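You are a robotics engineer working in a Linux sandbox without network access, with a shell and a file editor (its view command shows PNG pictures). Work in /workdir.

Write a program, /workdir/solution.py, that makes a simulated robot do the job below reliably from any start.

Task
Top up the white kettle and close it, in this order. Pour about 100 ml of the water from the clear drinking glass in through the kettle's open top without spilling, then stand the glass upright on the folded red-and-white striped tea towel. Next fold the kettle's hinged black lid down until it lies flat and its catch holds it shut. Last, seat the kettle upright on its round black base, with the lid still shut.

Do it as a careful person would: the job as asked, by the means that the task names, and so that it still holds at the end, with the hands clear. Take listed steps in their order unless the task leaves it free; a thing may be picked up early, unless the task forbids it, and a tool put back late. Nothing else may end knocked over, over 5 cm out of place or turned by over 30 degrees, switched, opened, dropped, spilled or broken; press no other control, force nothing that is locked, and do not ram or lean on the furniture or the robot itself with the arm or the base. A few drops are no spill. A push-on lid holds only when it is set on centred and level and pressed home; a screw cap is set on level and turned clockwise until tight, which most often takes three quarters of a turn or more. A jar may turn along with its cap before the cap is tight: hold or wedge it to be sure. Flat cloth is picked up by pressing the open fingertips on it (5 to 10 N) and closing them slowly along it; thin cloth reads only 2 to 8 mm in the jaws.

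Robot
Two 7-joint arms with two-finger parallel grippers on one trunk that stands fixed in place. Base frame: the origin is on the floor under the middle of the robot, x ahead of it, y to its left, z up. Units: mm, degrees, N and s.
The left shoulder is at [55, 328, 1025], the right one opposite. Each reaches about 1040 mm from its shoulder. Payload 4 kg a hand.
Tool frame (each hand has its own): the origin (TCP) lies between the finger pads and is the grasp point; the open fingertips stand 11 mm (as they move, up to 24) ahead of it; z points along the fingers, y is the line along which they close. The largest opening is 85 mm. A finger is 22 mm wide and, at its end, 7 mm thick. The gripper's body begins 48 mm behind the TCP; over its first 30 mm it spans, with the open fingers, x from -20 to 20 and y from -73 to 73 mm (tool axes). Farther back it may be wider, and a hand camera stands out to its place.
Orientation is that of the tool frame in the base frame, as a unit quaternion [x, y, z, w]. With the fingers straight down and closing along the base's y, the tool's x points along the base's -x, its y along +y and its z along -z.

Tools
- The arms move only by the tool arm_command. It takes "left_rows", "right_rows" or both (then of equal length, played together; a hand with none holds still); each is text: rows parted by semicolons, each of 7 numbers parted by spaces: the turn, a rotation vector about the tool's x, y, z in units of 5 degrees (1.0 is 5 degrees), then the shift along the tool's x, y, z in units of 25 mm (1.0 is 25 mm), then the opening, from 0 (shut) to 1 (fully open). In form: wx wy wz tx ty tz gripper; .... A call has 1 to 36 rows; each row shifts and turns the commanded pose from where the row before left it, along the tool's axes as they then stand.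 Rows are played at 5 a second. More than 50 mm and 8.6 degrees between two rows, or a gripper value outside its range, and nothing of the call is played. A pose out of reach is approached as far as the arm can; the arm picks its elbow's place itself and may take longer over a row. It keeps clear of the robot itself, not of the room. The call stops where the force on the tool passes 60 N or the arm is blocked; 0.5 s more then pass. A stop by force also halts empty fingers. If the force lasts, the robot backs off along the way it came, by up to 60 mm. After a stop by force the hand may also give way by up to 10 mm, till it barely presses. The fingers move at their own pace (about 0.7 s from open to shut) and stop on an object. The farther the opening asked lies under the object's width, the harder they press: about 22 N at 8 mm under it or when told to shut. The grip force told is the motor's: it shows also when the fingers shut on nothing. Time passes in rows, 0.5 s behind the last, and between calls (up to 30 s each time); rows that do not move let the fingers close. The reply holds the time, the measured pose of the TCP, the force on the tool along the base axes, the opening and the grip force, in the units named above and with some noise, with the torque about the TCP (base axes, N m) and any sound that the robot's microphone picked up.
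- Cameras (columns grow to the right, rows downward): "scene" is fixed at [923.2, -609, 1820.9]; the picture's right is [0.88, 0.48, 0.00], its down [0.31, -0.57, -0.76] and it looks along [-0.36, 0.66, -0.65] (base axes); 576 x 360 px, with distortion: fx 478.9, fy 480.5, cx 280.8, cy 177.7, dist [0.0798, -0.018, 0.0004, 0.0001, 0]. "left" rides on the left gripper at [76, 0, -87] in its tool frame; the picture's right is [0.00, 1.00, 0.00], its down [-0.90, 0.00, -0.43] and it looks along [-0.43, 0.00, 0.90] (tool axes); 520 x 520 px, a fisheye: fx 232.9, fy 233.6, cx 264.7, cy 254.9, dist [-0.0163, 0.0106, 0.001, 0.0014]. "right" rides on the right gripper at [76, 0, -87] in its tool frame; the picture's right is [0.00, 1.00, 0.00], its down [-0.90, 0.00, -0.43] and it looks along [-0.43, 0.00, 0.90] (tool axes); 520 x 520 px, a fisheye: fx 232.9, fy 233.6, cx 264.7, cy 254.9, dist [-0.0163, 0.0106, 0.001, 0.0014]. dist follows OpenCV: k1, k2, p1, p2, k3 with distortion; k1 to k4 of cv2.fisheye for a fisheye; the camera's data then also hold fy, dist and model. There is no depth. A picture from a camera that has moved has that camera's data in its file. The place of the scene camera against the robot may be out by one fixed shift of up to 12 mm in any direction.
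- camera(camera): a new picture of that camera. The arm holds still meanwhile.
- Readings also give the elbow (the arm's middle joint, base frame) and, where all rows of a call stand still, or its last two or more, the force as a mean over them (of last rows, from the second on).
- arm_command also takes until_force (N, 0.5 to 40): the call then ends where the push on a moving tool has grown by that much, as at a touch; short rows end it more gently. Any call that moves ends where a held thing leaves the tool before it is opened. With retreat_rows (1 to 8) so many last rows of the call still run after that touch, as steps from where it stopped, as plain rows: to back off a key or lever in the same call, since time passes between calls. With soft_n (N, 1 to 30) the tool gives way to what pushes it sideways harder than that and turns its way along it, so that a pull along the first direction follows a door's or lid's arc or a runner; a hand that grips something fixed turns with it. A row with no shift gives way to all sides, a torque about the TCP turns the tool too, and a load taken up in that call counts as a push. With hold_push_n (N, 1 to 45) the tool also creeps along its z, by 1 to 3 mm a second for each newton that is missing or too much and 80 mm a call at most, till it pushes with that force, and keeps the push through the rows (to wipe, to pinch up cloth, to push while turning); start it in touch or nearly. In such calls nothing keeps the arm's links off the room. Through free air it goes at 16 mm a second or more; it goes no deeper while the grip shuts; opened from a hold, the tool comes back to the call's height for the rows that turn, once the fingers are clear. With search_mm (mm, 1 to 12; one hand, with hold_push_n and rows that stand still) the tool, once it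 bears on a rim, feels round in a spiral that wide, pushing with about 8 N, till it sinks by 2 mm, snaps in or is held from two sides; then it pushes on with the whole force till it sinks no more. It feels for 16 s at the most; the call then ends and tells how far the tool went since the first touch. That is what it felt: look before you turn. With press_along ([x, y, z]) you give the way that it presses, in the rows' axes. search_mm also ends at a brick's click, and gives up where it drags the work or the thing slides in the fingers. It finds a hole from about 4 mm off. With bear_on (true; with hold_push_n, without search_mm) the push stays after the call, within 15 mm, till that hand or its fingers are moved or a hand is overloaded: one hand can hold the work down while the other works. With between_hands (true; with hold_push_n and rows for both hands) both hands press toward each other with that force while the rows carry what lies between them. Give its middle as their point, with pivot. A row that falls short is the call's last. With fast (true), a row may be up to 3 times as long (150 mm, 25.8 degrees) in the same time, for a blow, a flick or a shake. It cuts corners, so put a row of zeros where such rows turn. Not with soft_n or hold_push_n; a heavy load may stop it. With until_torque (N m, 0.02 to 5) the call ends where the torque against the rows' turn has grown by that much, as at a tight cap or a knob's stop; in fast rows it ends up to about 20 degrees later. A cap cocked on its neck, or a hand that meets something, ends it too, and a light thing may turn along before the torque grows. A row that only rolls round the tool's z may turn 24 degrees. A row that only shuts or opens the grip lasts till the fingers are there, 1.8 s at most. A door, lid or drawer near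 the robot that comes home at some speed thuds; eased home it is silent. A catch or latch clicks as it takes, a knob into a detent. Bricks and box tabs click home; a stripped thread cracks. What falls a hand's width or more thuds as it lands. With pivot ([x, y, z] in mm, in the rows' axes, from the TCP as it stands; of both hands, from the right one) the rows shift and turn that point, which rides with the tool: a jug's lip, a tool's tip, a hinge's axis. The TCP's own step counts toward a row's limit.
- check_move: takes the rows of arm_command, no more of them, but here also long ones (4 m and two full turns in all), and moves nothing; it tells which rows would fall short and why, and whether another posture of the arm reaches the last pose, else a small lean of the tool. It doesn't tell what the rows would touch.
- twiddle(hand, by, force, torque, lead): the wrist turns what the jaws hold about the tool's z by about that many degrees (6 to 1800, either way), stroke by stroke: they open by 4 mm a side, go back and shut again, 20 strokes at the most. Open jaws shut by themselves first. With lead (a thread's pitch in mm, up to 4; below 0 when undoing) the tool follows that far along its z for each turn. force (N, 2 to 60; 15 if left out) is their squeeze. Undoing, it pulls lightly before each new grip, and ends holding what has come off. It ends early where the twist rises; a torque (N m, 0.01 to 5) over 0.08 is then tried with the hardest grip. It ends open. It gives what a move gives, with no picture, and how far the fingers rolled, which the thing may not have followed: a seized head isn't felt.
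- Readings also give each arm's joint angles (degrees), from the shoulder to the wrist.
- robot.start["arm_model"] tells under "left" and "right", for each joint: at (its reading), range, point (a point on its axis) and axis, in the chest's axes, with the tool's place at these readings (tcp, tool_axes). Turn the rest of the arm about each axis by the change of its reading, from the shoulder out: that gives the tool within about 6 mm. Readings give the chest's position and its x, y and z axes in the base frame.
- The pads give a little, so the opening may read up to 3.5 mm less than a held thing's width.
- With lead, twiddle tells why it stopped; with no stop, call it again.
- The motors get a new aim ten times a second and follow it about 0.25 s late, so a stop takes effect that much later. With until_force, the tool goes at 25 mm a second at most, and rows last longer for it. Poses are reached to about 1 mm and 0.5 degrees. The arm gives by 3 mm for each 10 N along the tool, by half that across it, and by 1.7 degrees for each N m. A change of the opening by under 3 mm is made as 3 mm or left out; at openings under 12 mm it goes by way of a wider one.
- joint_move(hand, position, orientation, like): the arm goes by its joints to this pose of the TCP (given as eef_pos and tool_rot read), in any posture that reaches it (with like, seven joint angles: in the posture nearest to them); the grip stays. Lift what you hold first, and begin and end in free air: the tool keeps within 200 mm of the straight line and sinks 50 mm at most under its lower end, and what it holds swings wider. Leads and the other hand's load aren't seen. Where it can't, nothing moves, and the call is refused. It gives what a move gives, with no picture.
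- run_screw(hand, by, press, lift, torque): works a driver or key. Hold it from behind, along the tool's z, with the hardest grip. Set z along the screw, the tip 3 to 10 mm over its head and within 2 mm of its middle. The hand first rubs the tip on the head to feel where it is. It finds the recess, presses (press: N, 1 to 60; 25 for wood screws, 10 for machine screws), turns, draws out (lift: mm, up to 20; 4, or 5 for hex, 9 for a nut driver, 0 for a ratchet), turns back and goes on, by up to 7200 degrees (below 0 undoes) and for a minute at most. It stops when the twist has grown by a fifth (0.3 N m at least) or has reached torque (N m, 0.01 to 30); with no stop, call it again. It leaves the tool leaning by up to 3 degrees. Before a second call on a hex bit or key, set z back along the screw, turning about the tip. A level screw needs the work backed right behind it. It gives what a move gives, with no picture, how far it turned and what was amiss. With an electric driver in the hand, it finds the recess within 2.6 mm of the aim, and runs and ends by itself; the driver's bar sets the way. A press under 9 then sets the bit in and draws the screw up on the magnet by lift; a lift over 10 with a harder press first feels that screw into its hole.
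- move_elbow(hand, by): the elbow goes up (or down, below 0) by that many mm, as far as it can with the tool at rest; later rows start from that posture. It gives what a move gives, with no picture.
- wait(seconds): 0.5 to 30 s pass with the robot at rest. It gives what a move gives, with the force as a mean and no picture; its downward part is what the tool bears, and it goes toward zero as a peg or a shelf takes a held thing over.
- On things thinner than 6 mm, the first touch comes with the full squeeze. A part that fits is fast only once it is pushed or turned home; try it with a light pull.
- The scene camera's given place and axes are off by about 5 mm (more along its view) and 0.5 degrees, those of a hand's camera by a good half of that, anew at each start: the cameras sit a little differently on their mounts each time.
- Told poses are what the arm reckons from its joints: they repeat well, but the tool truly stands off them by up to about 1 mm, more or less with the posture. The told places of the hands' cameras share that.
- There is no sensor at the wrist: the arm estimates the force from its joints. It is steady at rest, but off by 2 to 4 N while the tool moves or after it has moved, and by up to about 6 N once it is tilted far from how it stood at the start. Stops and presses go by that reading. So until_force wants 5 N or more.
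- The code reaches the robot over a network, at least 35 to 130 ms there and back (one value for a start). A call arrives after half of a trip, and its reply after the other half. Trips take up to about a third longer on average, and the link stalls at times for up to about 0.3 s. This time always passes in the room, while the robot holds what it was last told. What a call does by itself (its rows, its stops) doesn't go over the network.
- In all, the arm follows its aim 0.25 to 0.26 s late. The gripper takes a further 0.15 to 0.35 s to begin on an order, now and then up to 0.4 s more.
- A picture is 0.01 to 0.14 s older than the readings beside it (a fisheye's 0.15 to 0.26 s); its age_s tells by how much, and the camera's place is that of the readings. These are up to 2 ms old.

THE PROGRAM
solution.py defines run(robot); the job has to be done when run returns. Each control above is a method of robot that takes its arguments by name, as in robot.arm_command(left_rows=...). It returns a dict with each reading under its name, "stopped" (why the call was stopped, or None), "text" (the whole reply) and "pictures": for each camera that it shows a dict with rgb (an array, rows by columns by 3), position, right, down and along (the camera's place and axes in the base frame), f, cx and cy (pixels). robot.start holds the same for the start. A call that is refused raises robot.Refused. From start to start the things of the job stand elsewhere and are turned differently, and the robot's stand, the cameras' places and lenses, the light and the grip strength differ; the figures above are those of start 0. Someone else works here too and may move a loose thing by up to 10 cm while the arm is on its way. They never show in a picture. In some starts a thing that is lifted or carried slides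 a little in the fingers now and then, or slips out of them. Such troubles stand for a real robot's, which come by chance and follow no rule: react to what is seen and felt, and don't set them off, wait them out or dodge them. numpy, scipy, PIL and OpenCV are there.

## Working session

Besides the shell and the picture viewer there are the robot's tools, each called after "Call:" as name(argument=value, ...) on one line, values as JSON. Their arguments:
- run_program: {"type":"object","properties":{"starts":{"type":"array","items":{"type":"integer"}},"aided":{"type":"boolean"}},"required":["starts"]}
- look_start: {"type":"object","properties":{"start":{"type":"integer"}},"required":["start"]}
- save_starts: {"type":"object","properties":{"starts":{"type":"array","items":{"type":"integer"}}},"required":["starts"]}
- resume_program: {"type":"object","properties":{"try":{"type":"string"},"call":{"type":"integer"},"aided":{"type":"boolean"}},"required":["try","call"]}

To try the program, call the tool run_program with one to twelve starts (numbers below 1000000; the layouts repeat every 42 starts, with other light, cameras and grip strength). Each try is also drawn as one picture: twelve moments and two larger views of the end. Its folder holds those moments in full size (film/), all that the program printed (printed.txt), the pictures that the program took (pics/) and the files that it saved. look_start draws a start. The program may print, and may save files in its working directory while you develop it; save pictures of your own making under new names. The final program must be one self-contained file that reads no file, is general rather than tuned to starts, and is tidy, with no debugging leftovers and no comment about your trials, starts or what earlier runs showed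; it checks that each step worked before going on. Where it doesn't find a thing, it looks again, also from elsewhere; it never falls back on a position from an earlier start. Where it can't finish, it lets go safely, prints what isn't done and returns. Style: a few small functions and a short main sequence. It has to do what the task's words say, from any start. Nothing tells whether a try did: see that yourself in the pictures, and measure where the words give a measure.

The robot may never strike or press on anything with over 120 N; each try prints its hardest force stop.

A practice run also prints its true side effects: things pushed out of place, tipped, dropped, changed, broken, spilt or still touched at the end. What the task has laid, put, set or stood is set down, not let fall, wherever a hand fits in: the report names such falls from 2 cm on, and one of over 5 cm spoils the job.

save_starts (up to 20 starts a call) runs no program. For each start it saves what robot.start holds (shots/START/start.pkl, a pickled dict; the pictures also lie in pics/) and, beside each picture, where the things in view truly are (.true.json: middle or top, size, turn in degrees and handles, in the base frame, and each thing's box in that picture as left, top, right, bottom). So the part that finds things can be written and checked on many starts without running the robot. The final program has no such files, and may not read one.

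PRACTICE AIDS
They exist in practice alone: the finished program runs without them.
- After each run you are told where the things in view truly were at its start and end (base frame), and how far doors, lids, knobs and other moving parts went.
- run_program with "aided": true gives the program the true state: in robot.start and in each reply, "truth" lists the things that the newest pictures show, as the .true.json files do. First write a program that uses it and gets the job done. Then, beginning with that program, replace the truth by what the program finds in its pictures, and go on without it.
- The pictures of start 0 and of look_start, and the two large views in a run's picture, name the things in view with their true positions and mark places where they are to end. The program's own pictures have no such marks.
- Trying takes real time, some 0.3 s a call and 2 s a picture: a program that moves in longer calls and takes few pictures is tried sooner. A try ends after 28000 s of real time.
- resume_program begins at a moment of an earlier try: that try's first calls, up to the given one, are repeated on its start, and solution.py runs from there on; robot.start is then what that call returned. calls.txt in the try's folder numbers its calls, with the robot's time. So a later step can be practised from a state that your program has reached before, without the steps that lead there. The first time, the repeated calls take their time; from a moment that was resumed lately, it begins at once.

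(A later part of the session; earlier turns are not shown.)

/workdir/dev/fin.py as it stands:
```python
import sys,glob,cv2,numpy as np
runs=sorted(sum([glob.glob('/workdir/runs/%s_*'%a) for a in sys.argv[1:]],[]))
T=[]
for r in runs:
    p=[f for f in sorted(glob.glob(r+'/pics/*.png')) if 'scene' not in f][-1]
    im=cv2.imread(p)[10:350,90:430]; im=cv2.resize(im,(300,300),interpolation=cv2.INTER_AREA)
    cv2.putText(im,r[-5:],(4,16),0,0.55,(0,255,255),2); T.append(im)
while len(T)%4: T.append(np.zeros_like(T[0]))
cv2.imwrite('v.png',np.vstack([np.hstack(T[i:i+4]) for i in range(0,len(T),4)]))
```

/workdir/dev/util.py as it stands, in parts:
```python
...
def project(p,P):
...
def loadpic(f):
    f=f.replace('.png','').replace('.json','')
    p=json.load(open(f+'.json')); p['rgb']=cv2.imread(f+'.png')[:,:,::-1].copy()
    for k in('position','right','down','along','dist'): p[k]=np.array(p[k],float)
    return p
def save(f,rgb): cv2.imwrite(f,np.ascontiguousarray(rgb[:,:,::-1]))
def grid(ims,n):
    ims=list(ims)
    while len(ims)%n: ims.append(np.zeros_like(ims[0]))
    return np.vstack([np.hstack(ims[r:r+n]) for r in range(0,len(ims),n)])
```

Call:
run_program(starts=[42006,42039,42040,42008,42000,42038,42002,42011,42019,42025,42028,42048])

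```text
start 42006: the program ran to its end; ended at 428 s after 289 calls; force stops 0; side effects: none; picture: runs/091_start42006/film.png
truly, at the start (base frame, mm): drinking glass middle [578.0, -30.0, 956.0], turned 70.0 degrees; kettle middle [781.0, 143.0, 1008.0], turned 2.0 degrees; folded tea towel middle [705.0, 362.0, 918.0], turned 129.0 degrees; kettle lid middle [803.0, 144.0, 1166.0], turned to 81.8 degrees (shut 0.0, open 82.0); kettle base top [926.0, 457.0, 927.0], turned -180.0 degrees
truly, at the end (base frame, mm): drinking glass middle [700.0, 359.0, 973.0], turned 81.0 degrees; kettle middle [928.0, 431.0, 1024.0], turned -83.0 degrees; folded tea towel middle [705.0, 362.0, 918.0], turned 129.0 degrees; kettle lid middle [925.0, 459.0, 1125.0], turned to -0.0 degrees (shut 0.0, open 82.0); kettle base top [926.0, 457.0, 927.0], turned -180.0 degrees; kettle switch middle [835.0, 395.0, 948.0], turned to 0.0 degrees (shut 0.0, open 14.0); kettle base middle [926.0, 457.0, 921.0], turned -90.0 degrees; kettle base cord middle [1051.0, 301.0, 951.0]; top kitchen unit drawer middle [725.0, 249.0, 787.0], slid to 0.0 (shut 0.0, open 475.0); kettle base plug middle [1088.0, 190.0, 1080.0], turned -90.0 degrees; empty condensed milk tin middle [1030.0, 80.0, 951.0], turned -180.0 degrees
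truly, parts that move: kettle lid turns from 0 (shut) to 82 (open) degrees: 81.8 at the start, -0 to 81.9 on the way, -0 at the end; kettle switch turns from 0 (shut) to 14 (open) degrees: 0 at the start, 0 to 0 on the way, 0 at the end; top kitchen unit drawer slides from 0 (shut) to 475 (open) mm: 0 at the start, 0 to 0 on the way, 0 at the end; second kitchen unit drawer slides from 0 (shut) to 475 (open) mm: 0 at the start, 0 to 0 on the way, 0 at the end; tap spout turns from 0 (shut) to 60 (open) degrees: 0 at the start, 0 to 0 on the way, 0 at the end
About 103 ml were poured.
All done.

start 42039: the program ran to its end; ended at 415 s after 289 calls; force stops 0; side effects: none; picture: runs/091_start42039/film.png
truly, at the start (base frame, mm): drinking glass middle [535.0, -100.0, 956.0], turned 31.0 degrees; kettle middle [760.0, 28.0, 1008.0], turned -4.0 degrees; folded tea towel middle [695.0, 361.0, 918.0], turned 104.0 degrees; kettle lid middle [782.0, 27.0, 1166.0], turned to 81.8 degrees (shut 0.0, open 82.0); kettle base top [928.0, 339.0, 927.0], turned -180.0 degrees
truly, at the end (base frame, mm): drinking glass middle [697.0, 364.0, 973.0], turned 41.0 degrees; kettle middle [921.0, 309.0, 1024.0], turned -96.0 degrees; folded tea towel middle [695.0, 361.0, 918.0], turned 104.0 degrees; kettle lid middle [925.0, 337.0, 1125.0], turned to -0.0 degrees (shut 0.0, open 82.0); kettle switch middle [822.0, 296.0, 948.0], turned to 0.0 degrees (shut 0.0, open 14.0); kettle base middle [928.0, 339.0, 921.0], turned -90.0 degrees; top kitchen unit drawer middle [725.0, 199.0, 787.0], slid to 0.0 (shut 0.0, open 475.0); kettle base cord middle [1052.0, 198.0, 942.0]; kettle base plug middle [1088.0, 140.0, 1080.0], turned -90.0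 degrees; empty condensed milk tin middle [1030.0, 30.0, 951.0], turned -180.0 degrees; washing-up liquid cap middle [1008.0, -69.0, 1091.0], turned -90.0 degrees; bottle of washing-up liquid middle [1008.0, -69.0, 1002.0], turned -90.0 degrees; second kitchen unit drawer middle [725.0, 199.0, 642.0], slid to 0.0 (shut 0.0, open 475.0)
truly, parts that move: kettle lid turns from 0 (shut) to 82 (open) degrees: 81.8 at the start, -0 to 82 on the way, -0 at the end; kettle switch turns from 0 (shut) to 14 (open) degrees: 0 at the start, 0 to 0 on the way, 0 at the end; top kitchen unit drawer slides from 0 (shut) to 475 (open) mm: 0 at the start, 0 to 0 on the way, 0 at the end; second kitchen unit drawer slides from 0 (shut) to 475 (open) mm: 0 at the start, 0 to 0 on the way, 0 at the end; tap spout turns from 0 (shut) to 60 (open) degrees: 0 at the start, 0 to 0 on the way, 0 at the end
About 98 ml were poured.
All done.

start 42040: the program ran to its end; ended at 389 s after 266 calls; force stops 0; side effects: none; picture: runs/091_start42040/film.png
truly, at the start (base frame, mm): drinking glass middle [653.0, 95.0, 956.0], turned -63.0 degrees; kettle middle [863.0, 25.0, 1008.0], turned -86.0 degrees; folded tea towel middle [581.0, 317.0, 918.0], turned -84.0 degrees; kettle lid middle [865.0, 3.0, 1166.0], turned to 81.8 degrees (shut 0.0, open 82.0); kettle base top [804.0, 339.0, 927.0], turned 174.0 degrees
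truly, at the end (base frame, mm): drinking glass middle [579.0, 315.0, 973.0], turned -49.0 degrees; kettle middle [802.0, 313.0, 1024.0], turned -97.0 degrees; folded tea towel middle [581.0, 317.0, 918.0], turned -84.0 degrees; kettle lid middle [806.0, 341.0, 1125.0], turned to -0.0 degrees (shut 0.0, open 82.0); kettle base top [804.0, 339.0, 927.0], turned 174.0 degrees; kettle switch middle [703.0, 301.0, 948.0], turned to 0.0 degrees (shut 0.0, open 14.0); kettle base middle [804.0, 339.0, 921.0], turned -96.0 degrees; top kitchen unit drawer middle [725.0, 199.0, 787.0], slid to 0.0 (shut 0.0, open 475.0); kettle base cord middle [990.0, 207.0, 951.0]; kettle base plug middle [1088.0, 140.0, 1080.0], turned -90.0 degrees; second kitchen unit drawer middle [725.0, 199.0, 642.0], slid to 0.0 (shut 0.0, open 475.0)
truly, parts that move: kettle lid turns from 0 (shut) to 82 (open) degrees: 81.8 at the start, -0 to 81.9 on the way, -0 at the end; kettle switch turns from 0 (shut) to 14 (open) degrees: 0 at the start, 0 to 0 on the way, 0 at the end; top kitchen unit drawer slides from 0 (shut) to 475 (open) mm: 0 at the start, 0 to 0 on the way, 0 at the end; second kitchen unit drawer slides from 0 (shut) to 475 (open) mm: 0 at the start, 0 to 0 on the way, 0 at the end; tap spout turns from 0 (shut) to 60 (open) degrees: 0 at the start, 0 to 0 on the way, 0 at the end
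About 104 ml were poured.
All done.

start 42008: the program ran to its end; ended at 501 s after 363 calls; force stops 0; side effects: none; picture: runs/091_start42008/film.png
truly, at the start (base frame, mm): drinking glass middle [676.0, 146.0, 956.0], turned -49.0 degrees; kettle middle [893.0, 94.0, 1008.0], turned 7.0 degrees; folded tea towel middle [625.0, 324.0, 918.0], turned 100.0 degrees; kettle lid middle [915.0, 97.0, 1166.0], turned to 81.8 degrees (shut 0.0, open 82.0); kettle base top [1003.0, 325.0, 927.0], turned -87.0 degrees
truly, at the end (base frame, mm): drinking glass middle [622.0, 322.0, 973.0], turned -49.0 degrees; kettle middle [957.0, 342.0, 1027.0], turned 125.0 degrees; folded tea towel middle [625.0, 324.0, 918.0], turned 100.0 degrees; kettle lid middle [967.0, 318.0, 1128.0], turned to -0.0 degrees (shut 0.0, open 82.0); kettle base middle [980.0, 318.0, 921.0], turned -15.0 degrees; kettle base cord middle [1070.0, 261.0, 960.0]; kettle base plug middle [1138.0, 140.0, 1080.0], turned -90.0 degrees; top kitchen unit drawer middle [775.0, 199.0, 787.0], slid to 0.0 (shut 0.0, open 475.0); empty condensed milk tin middle [1080.0, 30.0, 951.0], turned -180.0 degrees; washing-up liquid cap middle [1058.0, -69.0, 1091.0], turned -90.0 degrees; bottle of washing-up liquid middle [1058.0, -69.0, 1002.0], turned -90.0 degrees; second kitchen unit drawer middle [775.0, 199.0, 642.0], slid to 0.0 (shut 0.0, open 475.0)
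truly, parts that move: kettle lid turns from 0 (shut) to 82 (open) degrees: 81.8 at the start, -0 to 82 on the way, -0 at the end; kettle switch turns from 0 (shut) to 14 (open) degrees: 0 at the start, 0 to 0 on the way, 0 at the end; top kitchen unit drawer slides from 0 (shut) to 475 (open) mm: 0 at the start, 0 to 0 on the way, 0 at the end; second kitchen unit drawer slides from 0 (shut) to 475 (open) mm: 0 at the start, 0 to 0 on the way, 0 at the end
About 91 ml were poured.
All done.

start 42000: the program ran to its end; ended at 558 s after 394 calls; force stops 0; side effects: none; picture: runs/091_start42000/film.png
truly, at the start (base frame, mm): drinking glass middle [615.0, -91.0, 956.0], turned 109.0 degrees; kettle middle [823.0, 133.0, 1008.0], turned -12.0 degrees; folded tea towel middle [562.0, 224.0, 918.0], turned 54.0 degrees; kettle lid middle [844.0, 129.0, 1166.0], turned to 81.8 degrees (shut 0.0, open 82.0); kettle base top [959.0, 317.0, 927.0], turned -64.0 degrees
truly, at the end (base frame, mm): drinking glass middle [563.0, 224.0, 973.0], turned 131.0 degrees; kettle middle [953.0, 322.0, 1028.0], turned 125.0 degrees; folded tea towel middle [562.0, 224.0, 918.0], turned 53.0 degrees; kettle lid middle [961.0, 296.0, 1129.0], turned to -0.0 degrees (shut 0.0, open 82.0); kettle base cord middle [1014.0, 253.0, 956.0]; kettle base middle [975.0, 296.0, 921.0], turned 20.0 degrees; kettle base plug middle [1088.0, 140.0, 1080.0], turned -90.0 degrees; empty condensed milk tin middle [1030.0, 30.0, 951.0], turned -180.0 degrees; top kitchen unit drawer middle [725.0, 199.0, 787.0], slid to 0.0 (shut 0.0, open 475.0); washing-up liquid cap middle [1008.0, -69.0, 1091.0], turned -90.0 degrees; bottle of washing-up liquid middle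 [1008.0, -69.0, 1002.0], turned -90.0 degrees
truly, parts that move: kettle lid turns from 0 (shut) to 82 (open) degrees: 81.8 at the start, -0 to 81.9 on the way, -0 at the end; kettle switch turns from 0 (shut) to 14 (open) degrees: 0 at the start, 0 to 0 on the way, 0 at the end; top kitchen unit drawer slides from 0 (shut) to 475 (open) mm: 0 at the start, 0 to 0 on the way, 0 at the end; second kitchen unit drawer slides from 0 (shut) to 475 (open) mm: 0 at the start, 0 to 0 on the way, 0 at the end
About 99 ml were poured.
Trouble: there is no clear way to the kettle.
All done.

start 42038: the program ran to its end; ended at 390 s after 288 calls; force stops 0; side effects: none; picture: runs/091_start42038/film.png
truly, at the start (base frame, mm): drinking glass middle [902.0, -114.0, 956.0], turned -77.0 degrees; kettle middle [856.0, 117.0, 1008.0], turned -2.0 degrees; folded tea towel middle [598.0, 216.0, 918.0], turned -31.0 degrees; kettle lid middle [878.0, 117.0, 1166.0], turned to 81.8 degrees (shut 0.0, open 82.0); kettle base top [818.0, 327.0, 927.0], turned -177.0 degrees
truly, at the end (base frame, mm): drinking glass middle [595.0, 216.0, 973.0], turned -47.0 degrees; kettle middle [799.0, 351.0, 1024.0], turned 130.0 degrees; folded tea towel middle [598.0, 216.0, 918.0], turned -31.0 degrees; kettle lid middle [817.0, 329.0, 1125.0], turned to -0.0 degrees (shut 0.0, open 82.0); kettle base top [818.0, 327.0, 927.0], turned -177.0 degrees; kettle base middle [818.0, 327.0, 921.0], turned -87.0 degrees; top kitchen unit drawer middle [725.0, 199.0, 787.0], slid to 0.0 (shut 0.0, open 475.0); kettle base cord middle [1001.0, 206.0, 948.0]; kettle base plug middle [1088.0, 140.0, 1080.0], turned -90.0 degrees; empty condensed milk tin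 middle [1030.0, 30.0, 951.0], turned -180.0 degrees; washing-up liquid cap middle [1008.0, -69.0, 1091.0], turned -90.0 degrees; bottle of washing-up liquid middle [1008.0, -69.0, 1002.0], turned -90.0 degrees; second kitchen unit drawer middle [725.0, 199.0, 642.0], slid to 0.0 (shut 0.0, open 475.0)
truly, parts that move: kettle lid turns from 0 (shut) to 82 (open) degrees: 81.8 at the start, -0 to 81.9 on the way, -0 at the end; kettle switch turns from 0 (shut) to 14 (open) degrees: 0 at the start, 0 to 0 on the way, 0 at the end; top kitchen unit drawer slides from 0 (shut) to 475 (open) mm: 0 at the start, 0 to 0 on the way, 0 at the end; tap spout turns from 0 (shut) to 60 (open) degrees: 0 at the start, 0 to 0 on the way, 0 at the end; tap lever turns from 0 (shut) to 40 (open) degrees: -0 at the start, -0 to -0 on the way, -0 at the end; second kitchen unit drawer slides from 0 (shut) to 475 (open) mm: 0 at the start, 0 to 0 on the way, 0 at the end
About 101 ml were poured.
All done.

start 42002: the program ran to its end; ended at 503 s after 337 calls; force stops 0; side effects: none; picture: runs/091_start42002/film.png
truly, at the start (base frame, mm): drinking glass middle [715.0, 531.0, 956.0], turned -93.0 degrees; kettle middle [395.0, 530.0, 1008.0], turned -100.0 degrees; folded tea towel middle [156.0, 651.0, 918.0], turned -43.0 degrees; kettle lid middle [392.0, 509.0, 1166.0], turned to 81.8 degrees (shut 0.0, open 82.0); kettle base top [343.0, 811.0, 927.0], turned -138.0 degrees; kettle switch middle [296.0, 524.0, 932.0], turned to 0.0 degrees (shut 0.0, open 14.0); top kitchen unit drawer middle [408.0, 618.0, 787.0], slid to 0.0 (shut 0.0, open 475.0)
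truly, at the end (base frame, mm): drinking glass middle [160.0, 642.0, 973.0], turned -48.0 degrees; kettle middle [368.0, 802.0, 1024.0], turned -16.0 degrees; folded tea towel middle [156.0, 651.0, 918.0], turned -43.0 degrees; kettle lid middle [341.0, 810.0, 1125.0], turned to -0.0 degrees (shut 0.0, open 82.0); kettle switch middle [364.0, 702.0, 948.0], turned to 0.0 degrees (shut 0.0, open 14.0); kettle base middle [343.0, 811.0, 921.0], turned -48.0 degrees; top kitchen unit drawer middle [408.0, 618.0, 787.0], slid to 0.0 (shut 0.0, open 475.0); kettle base cord middle [570.0, 837.0, 958.0]; kettle base plug middle [705.0, 833.0, 1080.0], turned -45.0 degrees; second kitchen unit drawer middle [408.0, 618.0, 642.0], slid to 0.0 (shut 0.0, open 475.0)
truly, parts that move: kettle lid turns from 0 (shut) to 82 (open) degrees: 81.8 at the start, -0 to 82 on the way, -0 at the end; kettle switch turns from 0 (shut) to 14 (open) degrees: 0 at the start, 0 to 0 on the way, 0 at the end; top kitchen unit drawer slides from 0 (shut) to 475 (open) mm: 0 at the start, 0 to 0 on the way, 0 at the end; tap spout turns from 0 (shut) to 60 (open) degrees: 0 at the start, 0 to 0 on the way, 0 at the end; tap lever turns from 0 (shut) to 40 (open) degrees: -0 at the start, -0 to -0 on the way, -0 at the end; second kitchen unit drawer slides from 0 (shut) to 475 (open) mm: 0 at the start, 0 to 0 on the way, 0 at the end
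About 98 ml were poured.
All done.

start 42011: the program ran to its end; ended at 310 s after 217 calls; force stops 0; side effects: none; picture: runs/091_start42011/film.png
truly, at the start (base frame, mm): drinking glass middle [670.0, -66.0, 956.0], turned 63.0 degrees; kettle middle [840.0, 53.0, 1008.0], turned 97.0 degrees; folded tea towel middle [556.0, 152.0, 918.0], turned 6.0 degrees; kettle lid middle [837.0, 75.0, 1166.0], turned to 81.8 degrees (shut 0.0, open 82.0); kettle base top [880.0, 346.0, 927.0], turned 89.0 degrees
truly, at the end (base frame, mm): drinking glass middle [555.0, 155.0, 973.0], turned 76.0 degrees; kettle middle [851.0, 366.0, 1024.0], turned 148.0 degrees; folded tea towel middle [556.0, 152.0, 918.0], turned 6.0 degrees; kettle lid middle [875.0, 350.0, 1125.0], turned to -0.0 degrees (shut 0.0, open 82.0); kettle base top [880.0, 346.0, 927.0], turned 89.0 degrees; kettle base cord middle [957.0, 176.0, 968.0]; kettle base middle [880.0, 346.0, 921.0], turned 179.0 degrees; top kitchen unit drawer middle [725.0, 199.0, 787.0], slid to 0.0 (shut 0.0, open 475.0); kettle base plug middle [1088.0, 140.0, 1080.0], turned -90.0 degrees; empty condensed milk tin middle [1030.0, 30.0, 951.0], turned -180.0 degrees; washing-up liquid cap middle [1008.0, -69.0, 1091.0], turned -90.0 degrees; bottle of washing-up liquid middle [1008.0, -69.0, 1002.0], turned -90.0 degrees; second kitchen unit drawer middle [725.0, 199.0, 642.0], slid to 0.0 (shut 0.0, open 475.0)
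truly, parts that move: kettle lid turns from 0 (shut) to 82 (open) degrees: 81.8 at the start, -0 to 81.8 on the way, -0 at the end; kettle switch turns from 0 (shut) to 14 (open) degrees: 0 at the start, 0 to 0 on the way, 0 at the end; top kitchen unit drawer slides from 0 (shut) to 475 (open) mm: 0 at the start, 0 to 0 on the way, 0 at the end; second kitchen unit drawer slides from 0 (shut) to 475 (open) mm: 0 at the start, 0 to 0 on the way, 0 at the end; tap spout turns from 0 (shut) to 60 (open) degrees: 0 at the start, 0 to 0 on the way, 0 at the end
About 97 ml were poured.
All done.

start 42019: the program ran to its end; ended at 466 s after 352 calls; force stops 0; side effects: none; picture: runs/091_start42019/film.png
truly, at the start (base frame, mm): drinking glass middle [583.0, -50.0, 956.0], turned -73.0 degrees; kettle middle [862.0, 134.0, 1008.0], turned 179.0 degrees; folded tea towel middle [613.0, 432.0, 918.0], turned -84.0 degrees; kettle lid middle [840.0, 134.0, 1166.0], turned to 81.8 degrees (shut 0.0, open 82.0); kettle base top [866.0, 367.0, 927.0], turned 97.0 degrees
truly, at the end (base frame, mm): drinking glass middle [613.0, 426.0, 973.0], turned -43.0 degrees; kettle middle [857.0, 334.0, 1024.0], turned -108.0 degrees; folded tea towel middle [613.0, 432.0, 918.0], turned -84.0 degrees; kettle lid middle [866.0, 361.0, 1125.0], turned to -0.0 degrees (shut 0.0, open 82.0); kettle base top [866.0, 367.0, 927.0], turned 97.0 degrees; kettle switch middle [758.0, 340.0, 948.0], turned to 0.0 degrees (shut 0.0, open 14.0); kettle base middle [866.0, 367.0, 921.0], turned -173.0 degrees; kettle base cord middle [958.0, 207.0, 968.0]; top kitchen unit drawer middle [725.0, 249.0, 787.0], slid to 0.0 (shut 0.0, open 475.0);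 kettle base plug middle [1088.0, 190.0, 1080.0], turned -90.0 degrees; empty condensed milk tin middle [1030.0, 80.0, 951.0], turned -180.0 degrees; washing-up liquid cap middle [1008.0, -19.0, 1091.0], turned -90.0 degrees; bottle of washing-up liquid middle [1008.0, -19.0, 1002.0], turned -90.0 degrees; second kitchen unit drawer middle [725.0, 249.0, 642.0], slid to 0.0 (shut 0.0, open 475.0)
truly, parts that move: kettle lid turns from 0 (shut) to 82 (open) degrees: 81.8 at the start, -0 to 82 on the way, -0 at the end; kettle switch turns from 0 (shut) to 14 (open) degrees: 0 at the start, 0 to 0 on the way, 0 at the end; top kitchen unit drawer slides from 0 (shut) to 475 (open) mm: 0 at the start, 0 to 0 on the way, 0 at the end; second kitchen unit drawer slides from 0 (shut) to 475 (open) mm: 0 at the start, 0 to 0 on the way, 0 at the end; tap spout turns from 0 (shut) to 60 (open) degrees: 0 at the start, 0 to 0 on the way, 0 at the end
About 100 ml were poured.
All done.

start 42025: the program ran to its end; ended at 385 s after 278 calls; force stops 0; side effects: none; picture: runs/091_start42025/film.png
truly, at the start (base frame, mm): drinking glass middle [550.0, -88.0, 956.0], turned 119.0 degrees; kettle middle [791.0, -33.0, 1008.0], turned 74.0 degrees; folded tea towel middle [618.0, 363.0, 918.0], turned -79.0 degrees; kettle lid middle [796.0, -12.0, 1166.0], turned to 81.8 degrees (shut 0.0, open 82.0); kettle base top [953.0, 325.0, 927.0], turned -95.0 degrees
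truly, at the end (base frame, mm): drinking glass middle [616.0, 361.0, 973.0], turned 131.0 degrees; kettle middle [949.0, 341.0, 1027.0], turned 120.0 degrees; folded tea towel middle [618.0, 363.0, 918.0], turned -79.0 degrees; kettle lid middle [956.0, 317.0, 1129.0], turned to -0.0 degrees (shut 0.0, open 82.0); kettle base middle [970.0, 311.0, 921.0], turned -14.0 degrees; kettle base cord middle [1030.0, 254.0, 956.0]; kettle base plug middle [1088.0, 140.0, 1080.0], turned -90.0 degrees; empty condensed milk tin middle [1030.0, 30.0, 951.0], turned -180.0 degrees; top kitchen unit drawer middle [725.0, 199.0, 787.0], slid to 0.0 (shut 0.0, open 475.0); washing-up liquid cap middle [1008.0, -69.0, 1091.0], turned -90.0 degrees; bottle of washing-up liquid middle [1008.0, -69.0, 1002.0], turned -90.0 degrees
truly, parts that move: kettle lid turns from 0 (shut) to 82 (open) degrees: 81.8 at the start, -0 to 81.8 on the way, -0 at the end; kettle switch turns from 0 (shut) to 14 (open) degrees: 0 at the start, 0 to 0 on the way, 0 at the end; top kitchen unit drawer slides from 0 (shut) to 475 (open) mm: 0 at the start, 0 to 0 on the way, 0 at the end; tap spout turns from 0 (shut) to 60 (open) degrees: 0 at the start, 0 to 0 on the way, 0 at the end; second kitchen unit drawer slides from 0 (shut) to 475 (open) mm: 0 at the start, 0 to 0 on the way, 0 at the end
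About 105 ml were poured.
All done.

start 42028: the program ran to its end; ended at 361 s after 245 calls; force stops 0; side effects: none; picture: runs/091_start42028/film.png
truly, at the start (base frame, mm): drinking glass middle [603.0, -60.0, 956.0], turned -107.0 degrees; kettle middle [868.0, 70.0, 1008.0], turned -92.0 degrees; folded tea towel middle [613.0, 208.0, 918.0], turned -32.0 degrees; kettle lid middle [868.0, 48.0, 1166.0], turned to 81.8 degrees (shut 0.0, open 82.0); kettle base top [867.0, 369.0, 927.0], turned 171.0 degrees
truly, at the end (base frame, mm): drinking glass middle [609.0, 204.0, 973.0], turned -104.0 degrees; kettle middle [860.0, 337.0, 1024.0], turned -100.0 degrees; folded tea towel middle [613.0, 208.0, 918.0], turned -32.0 degrees; kettle lid middle [866.0, 364.0, 1125.0], turned to -0.0 degrees (shut 0.0, open 82.0); kettle base top [867.0, 369.0, 927.0], turned 171.0 degrees; kettle switch middle [761.0, 330.0, 948.0], turned to 0.0 degrees (shut 0.0, open 14.0); kettle base middle [867.0, 369.0, 921.0], turned -99.0 degrees; top kitchen unit drawer middle [725.0, 199.0, 787.0], slid to 0.0 (shut 0.0, open 475.0); kettle base cord middle [1019.0, 215.0, 946.0]; kettle base plug middle [1088.0, 140.0, 1080.0], turned -90.0 degrees; empty condensed milk tin middle [1030.0, 30.0, 951.0], turned -180.0 degrees; second kitchen unit drawer middle [725.0, 199.0, 642.0], slid to 0.0 (shut 0.0, open 475.0)
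truly, parts that move: kettle lid turns from 0 (shut) to 82 (open) degrees: 81.8 at the start, -0 to 82 on the way, -0 at the end; kettle switch turns from 0 (shut) to 14 (open) degrees: 0 at the start, 0 to 0 on the way, 0 at the end; top kitchen unit drawer slides from 0 (shut) to 475 (open) mm: 0 at the start, 0 to 0 on the way, 0 at the end; tap spout turns from 0 (shut) to 60 (open) degrees: 0 at the start, 0 to 0 on the way, 0 at the end; second kitchen unit drawer slides from 0 (shut) to 475 (open) mm: 0 at the start, 0 to 0 on the way, 0 at the end
About 96 ml were poured.
All done.

start 42048: the program ran to its end; ended at 482 s after 311 calls; force stops 0; side effects: none; picture: runs/091_start42048/film.png
truly, at the start (base frame, mm): drinking glass middle [578.0, -30.0, 956.0], turned 70.0 degrees; kettle middle [781.0, 143.0, 1008.0], turned 2.0 degrees; folded tea towel middle [705.0, 362.0, 918.0], turned 129.0 degrees; kettle lid middle [803.0, 144.0, 1166.0], turned to 81.8 degrees (shut 0.0, open 82.0); kettle base top [926.0, 457.0, 927.0], turned -180.0 degrees
truly, at the end (base frame, mm): drinking glass middle [700.0, 355.0, 973.0], turned 78.0 degrees; kettle middle [902.0, 413.0, 1024.0], turned -75.0 degrees; folded tea towel middle [705.0, 362.0, 918.0], turned 129.0 degrees; kettle lid middle [896.0, 440.0, 1125.0], turned to -0.0 degrees (shut 0.0, open 82.0); kettle base top [892.0, 448.0, 927.0], turned 177.0 degrees; kettle switch middle [815.0, 366.0, 948.0], turned to 0.0 degrees (shut 0.0, open 14.0); kettle base middle [892.0, 448.0, 921.0], turned -93.0 degrees; kettle base cord middle [1033.0, 293.0, 951.0]; top kitchen unit drawer middle [725.0, 249.0, 787.0], slid to 0.0 (shut 0.0, open 475.0); kettle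 base plug middle [1088.0, 190.0, 1080.0], turned -90.0 degrees; empty condensed milk tin middle [1030.0, 80.0, 951.0], turned -180.0 degrees
truly, parts that move: kettle lid turns from 0 (shut) to 82 (open) degrees: 81.8 at the start, -0 to 81.9 on the way, -0 at the end; kettle switch turns from 0 (shut) to 14 (open) degrees: 0 at the start, 0 to 0 on the way, 0 at the end; top kitchen unit drawer slides from 0 (shut) to 475 (open) mm: 0 at the start, 0 to 0 on the way, 0 at the end; second kitchen unit drawer slides from 0 (shut) to 475 (open) mm: 0 at the start, 0 to 0 on the way, 0 at the end; tap spout turns from 0 (shut) to 60 (open) degrees: 0 at the start, 0 to 0 on the way, 0 at the end
About 100 ml were poured.
All done.
```

```bash
cd /workdir/dev; python fin.py 091; cp v.png v2.png; cat > m16.py <<'E'
from util import *
import sys,glob
r=sys.argv[1]; ims=[]; fs=sorted(glob.glob(f'/workdir/runs/{r}/pics/*_scene.png')); c=eval(sys.argv[3]); h=int(sys.argv[4])
for f in eval('fs['+sys.argv[2]+']'):
    p=loadpic(f); x,y=project(p,c).astype(int); x0,y0=np.clip(x-h,0,576-2*h),np.clip(y-h,0,360-2*h)
    im=cv2.resize(p['rgb'][y0:y0+2*h,x0:x0+2*h],(250,250),interpolation=cv2.INTER_CUBIC); im=(255*(im/255)**0.8).astype(np.uint8)
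    cv2.putText(im,f.split('/')[-1][:3],(2,14),0,0.5,(255,255,0),1); ims.append(im)
save('v.png',grid(ims,6))
E
python m16.py 091_start42000 -30: "[820,200,1020]" 110; sed -n '150,400p' ../runs/091_start42000/calls.txt | awk '{printf "%s", substr($4,1,1)} END{print ""}'
```

```text
jjjjjjjjaawccajjwccjjwccaajjaawccajjwccjjwccaajjjjjjaawccajjjjwccjwccaaawccajjjjjjjjjjwccajjjjjjjwccaawccajjjjjjjjwccajjjjjjjjjjjjjjjjjjjjjwccaajjjjaawccajwccaajjjjaawccajjjjwccjjjjjjjjwccaaaaaaawccjjjjjjwccawccawccawccaawccaaawccajjjjjjjjwccwcc
```

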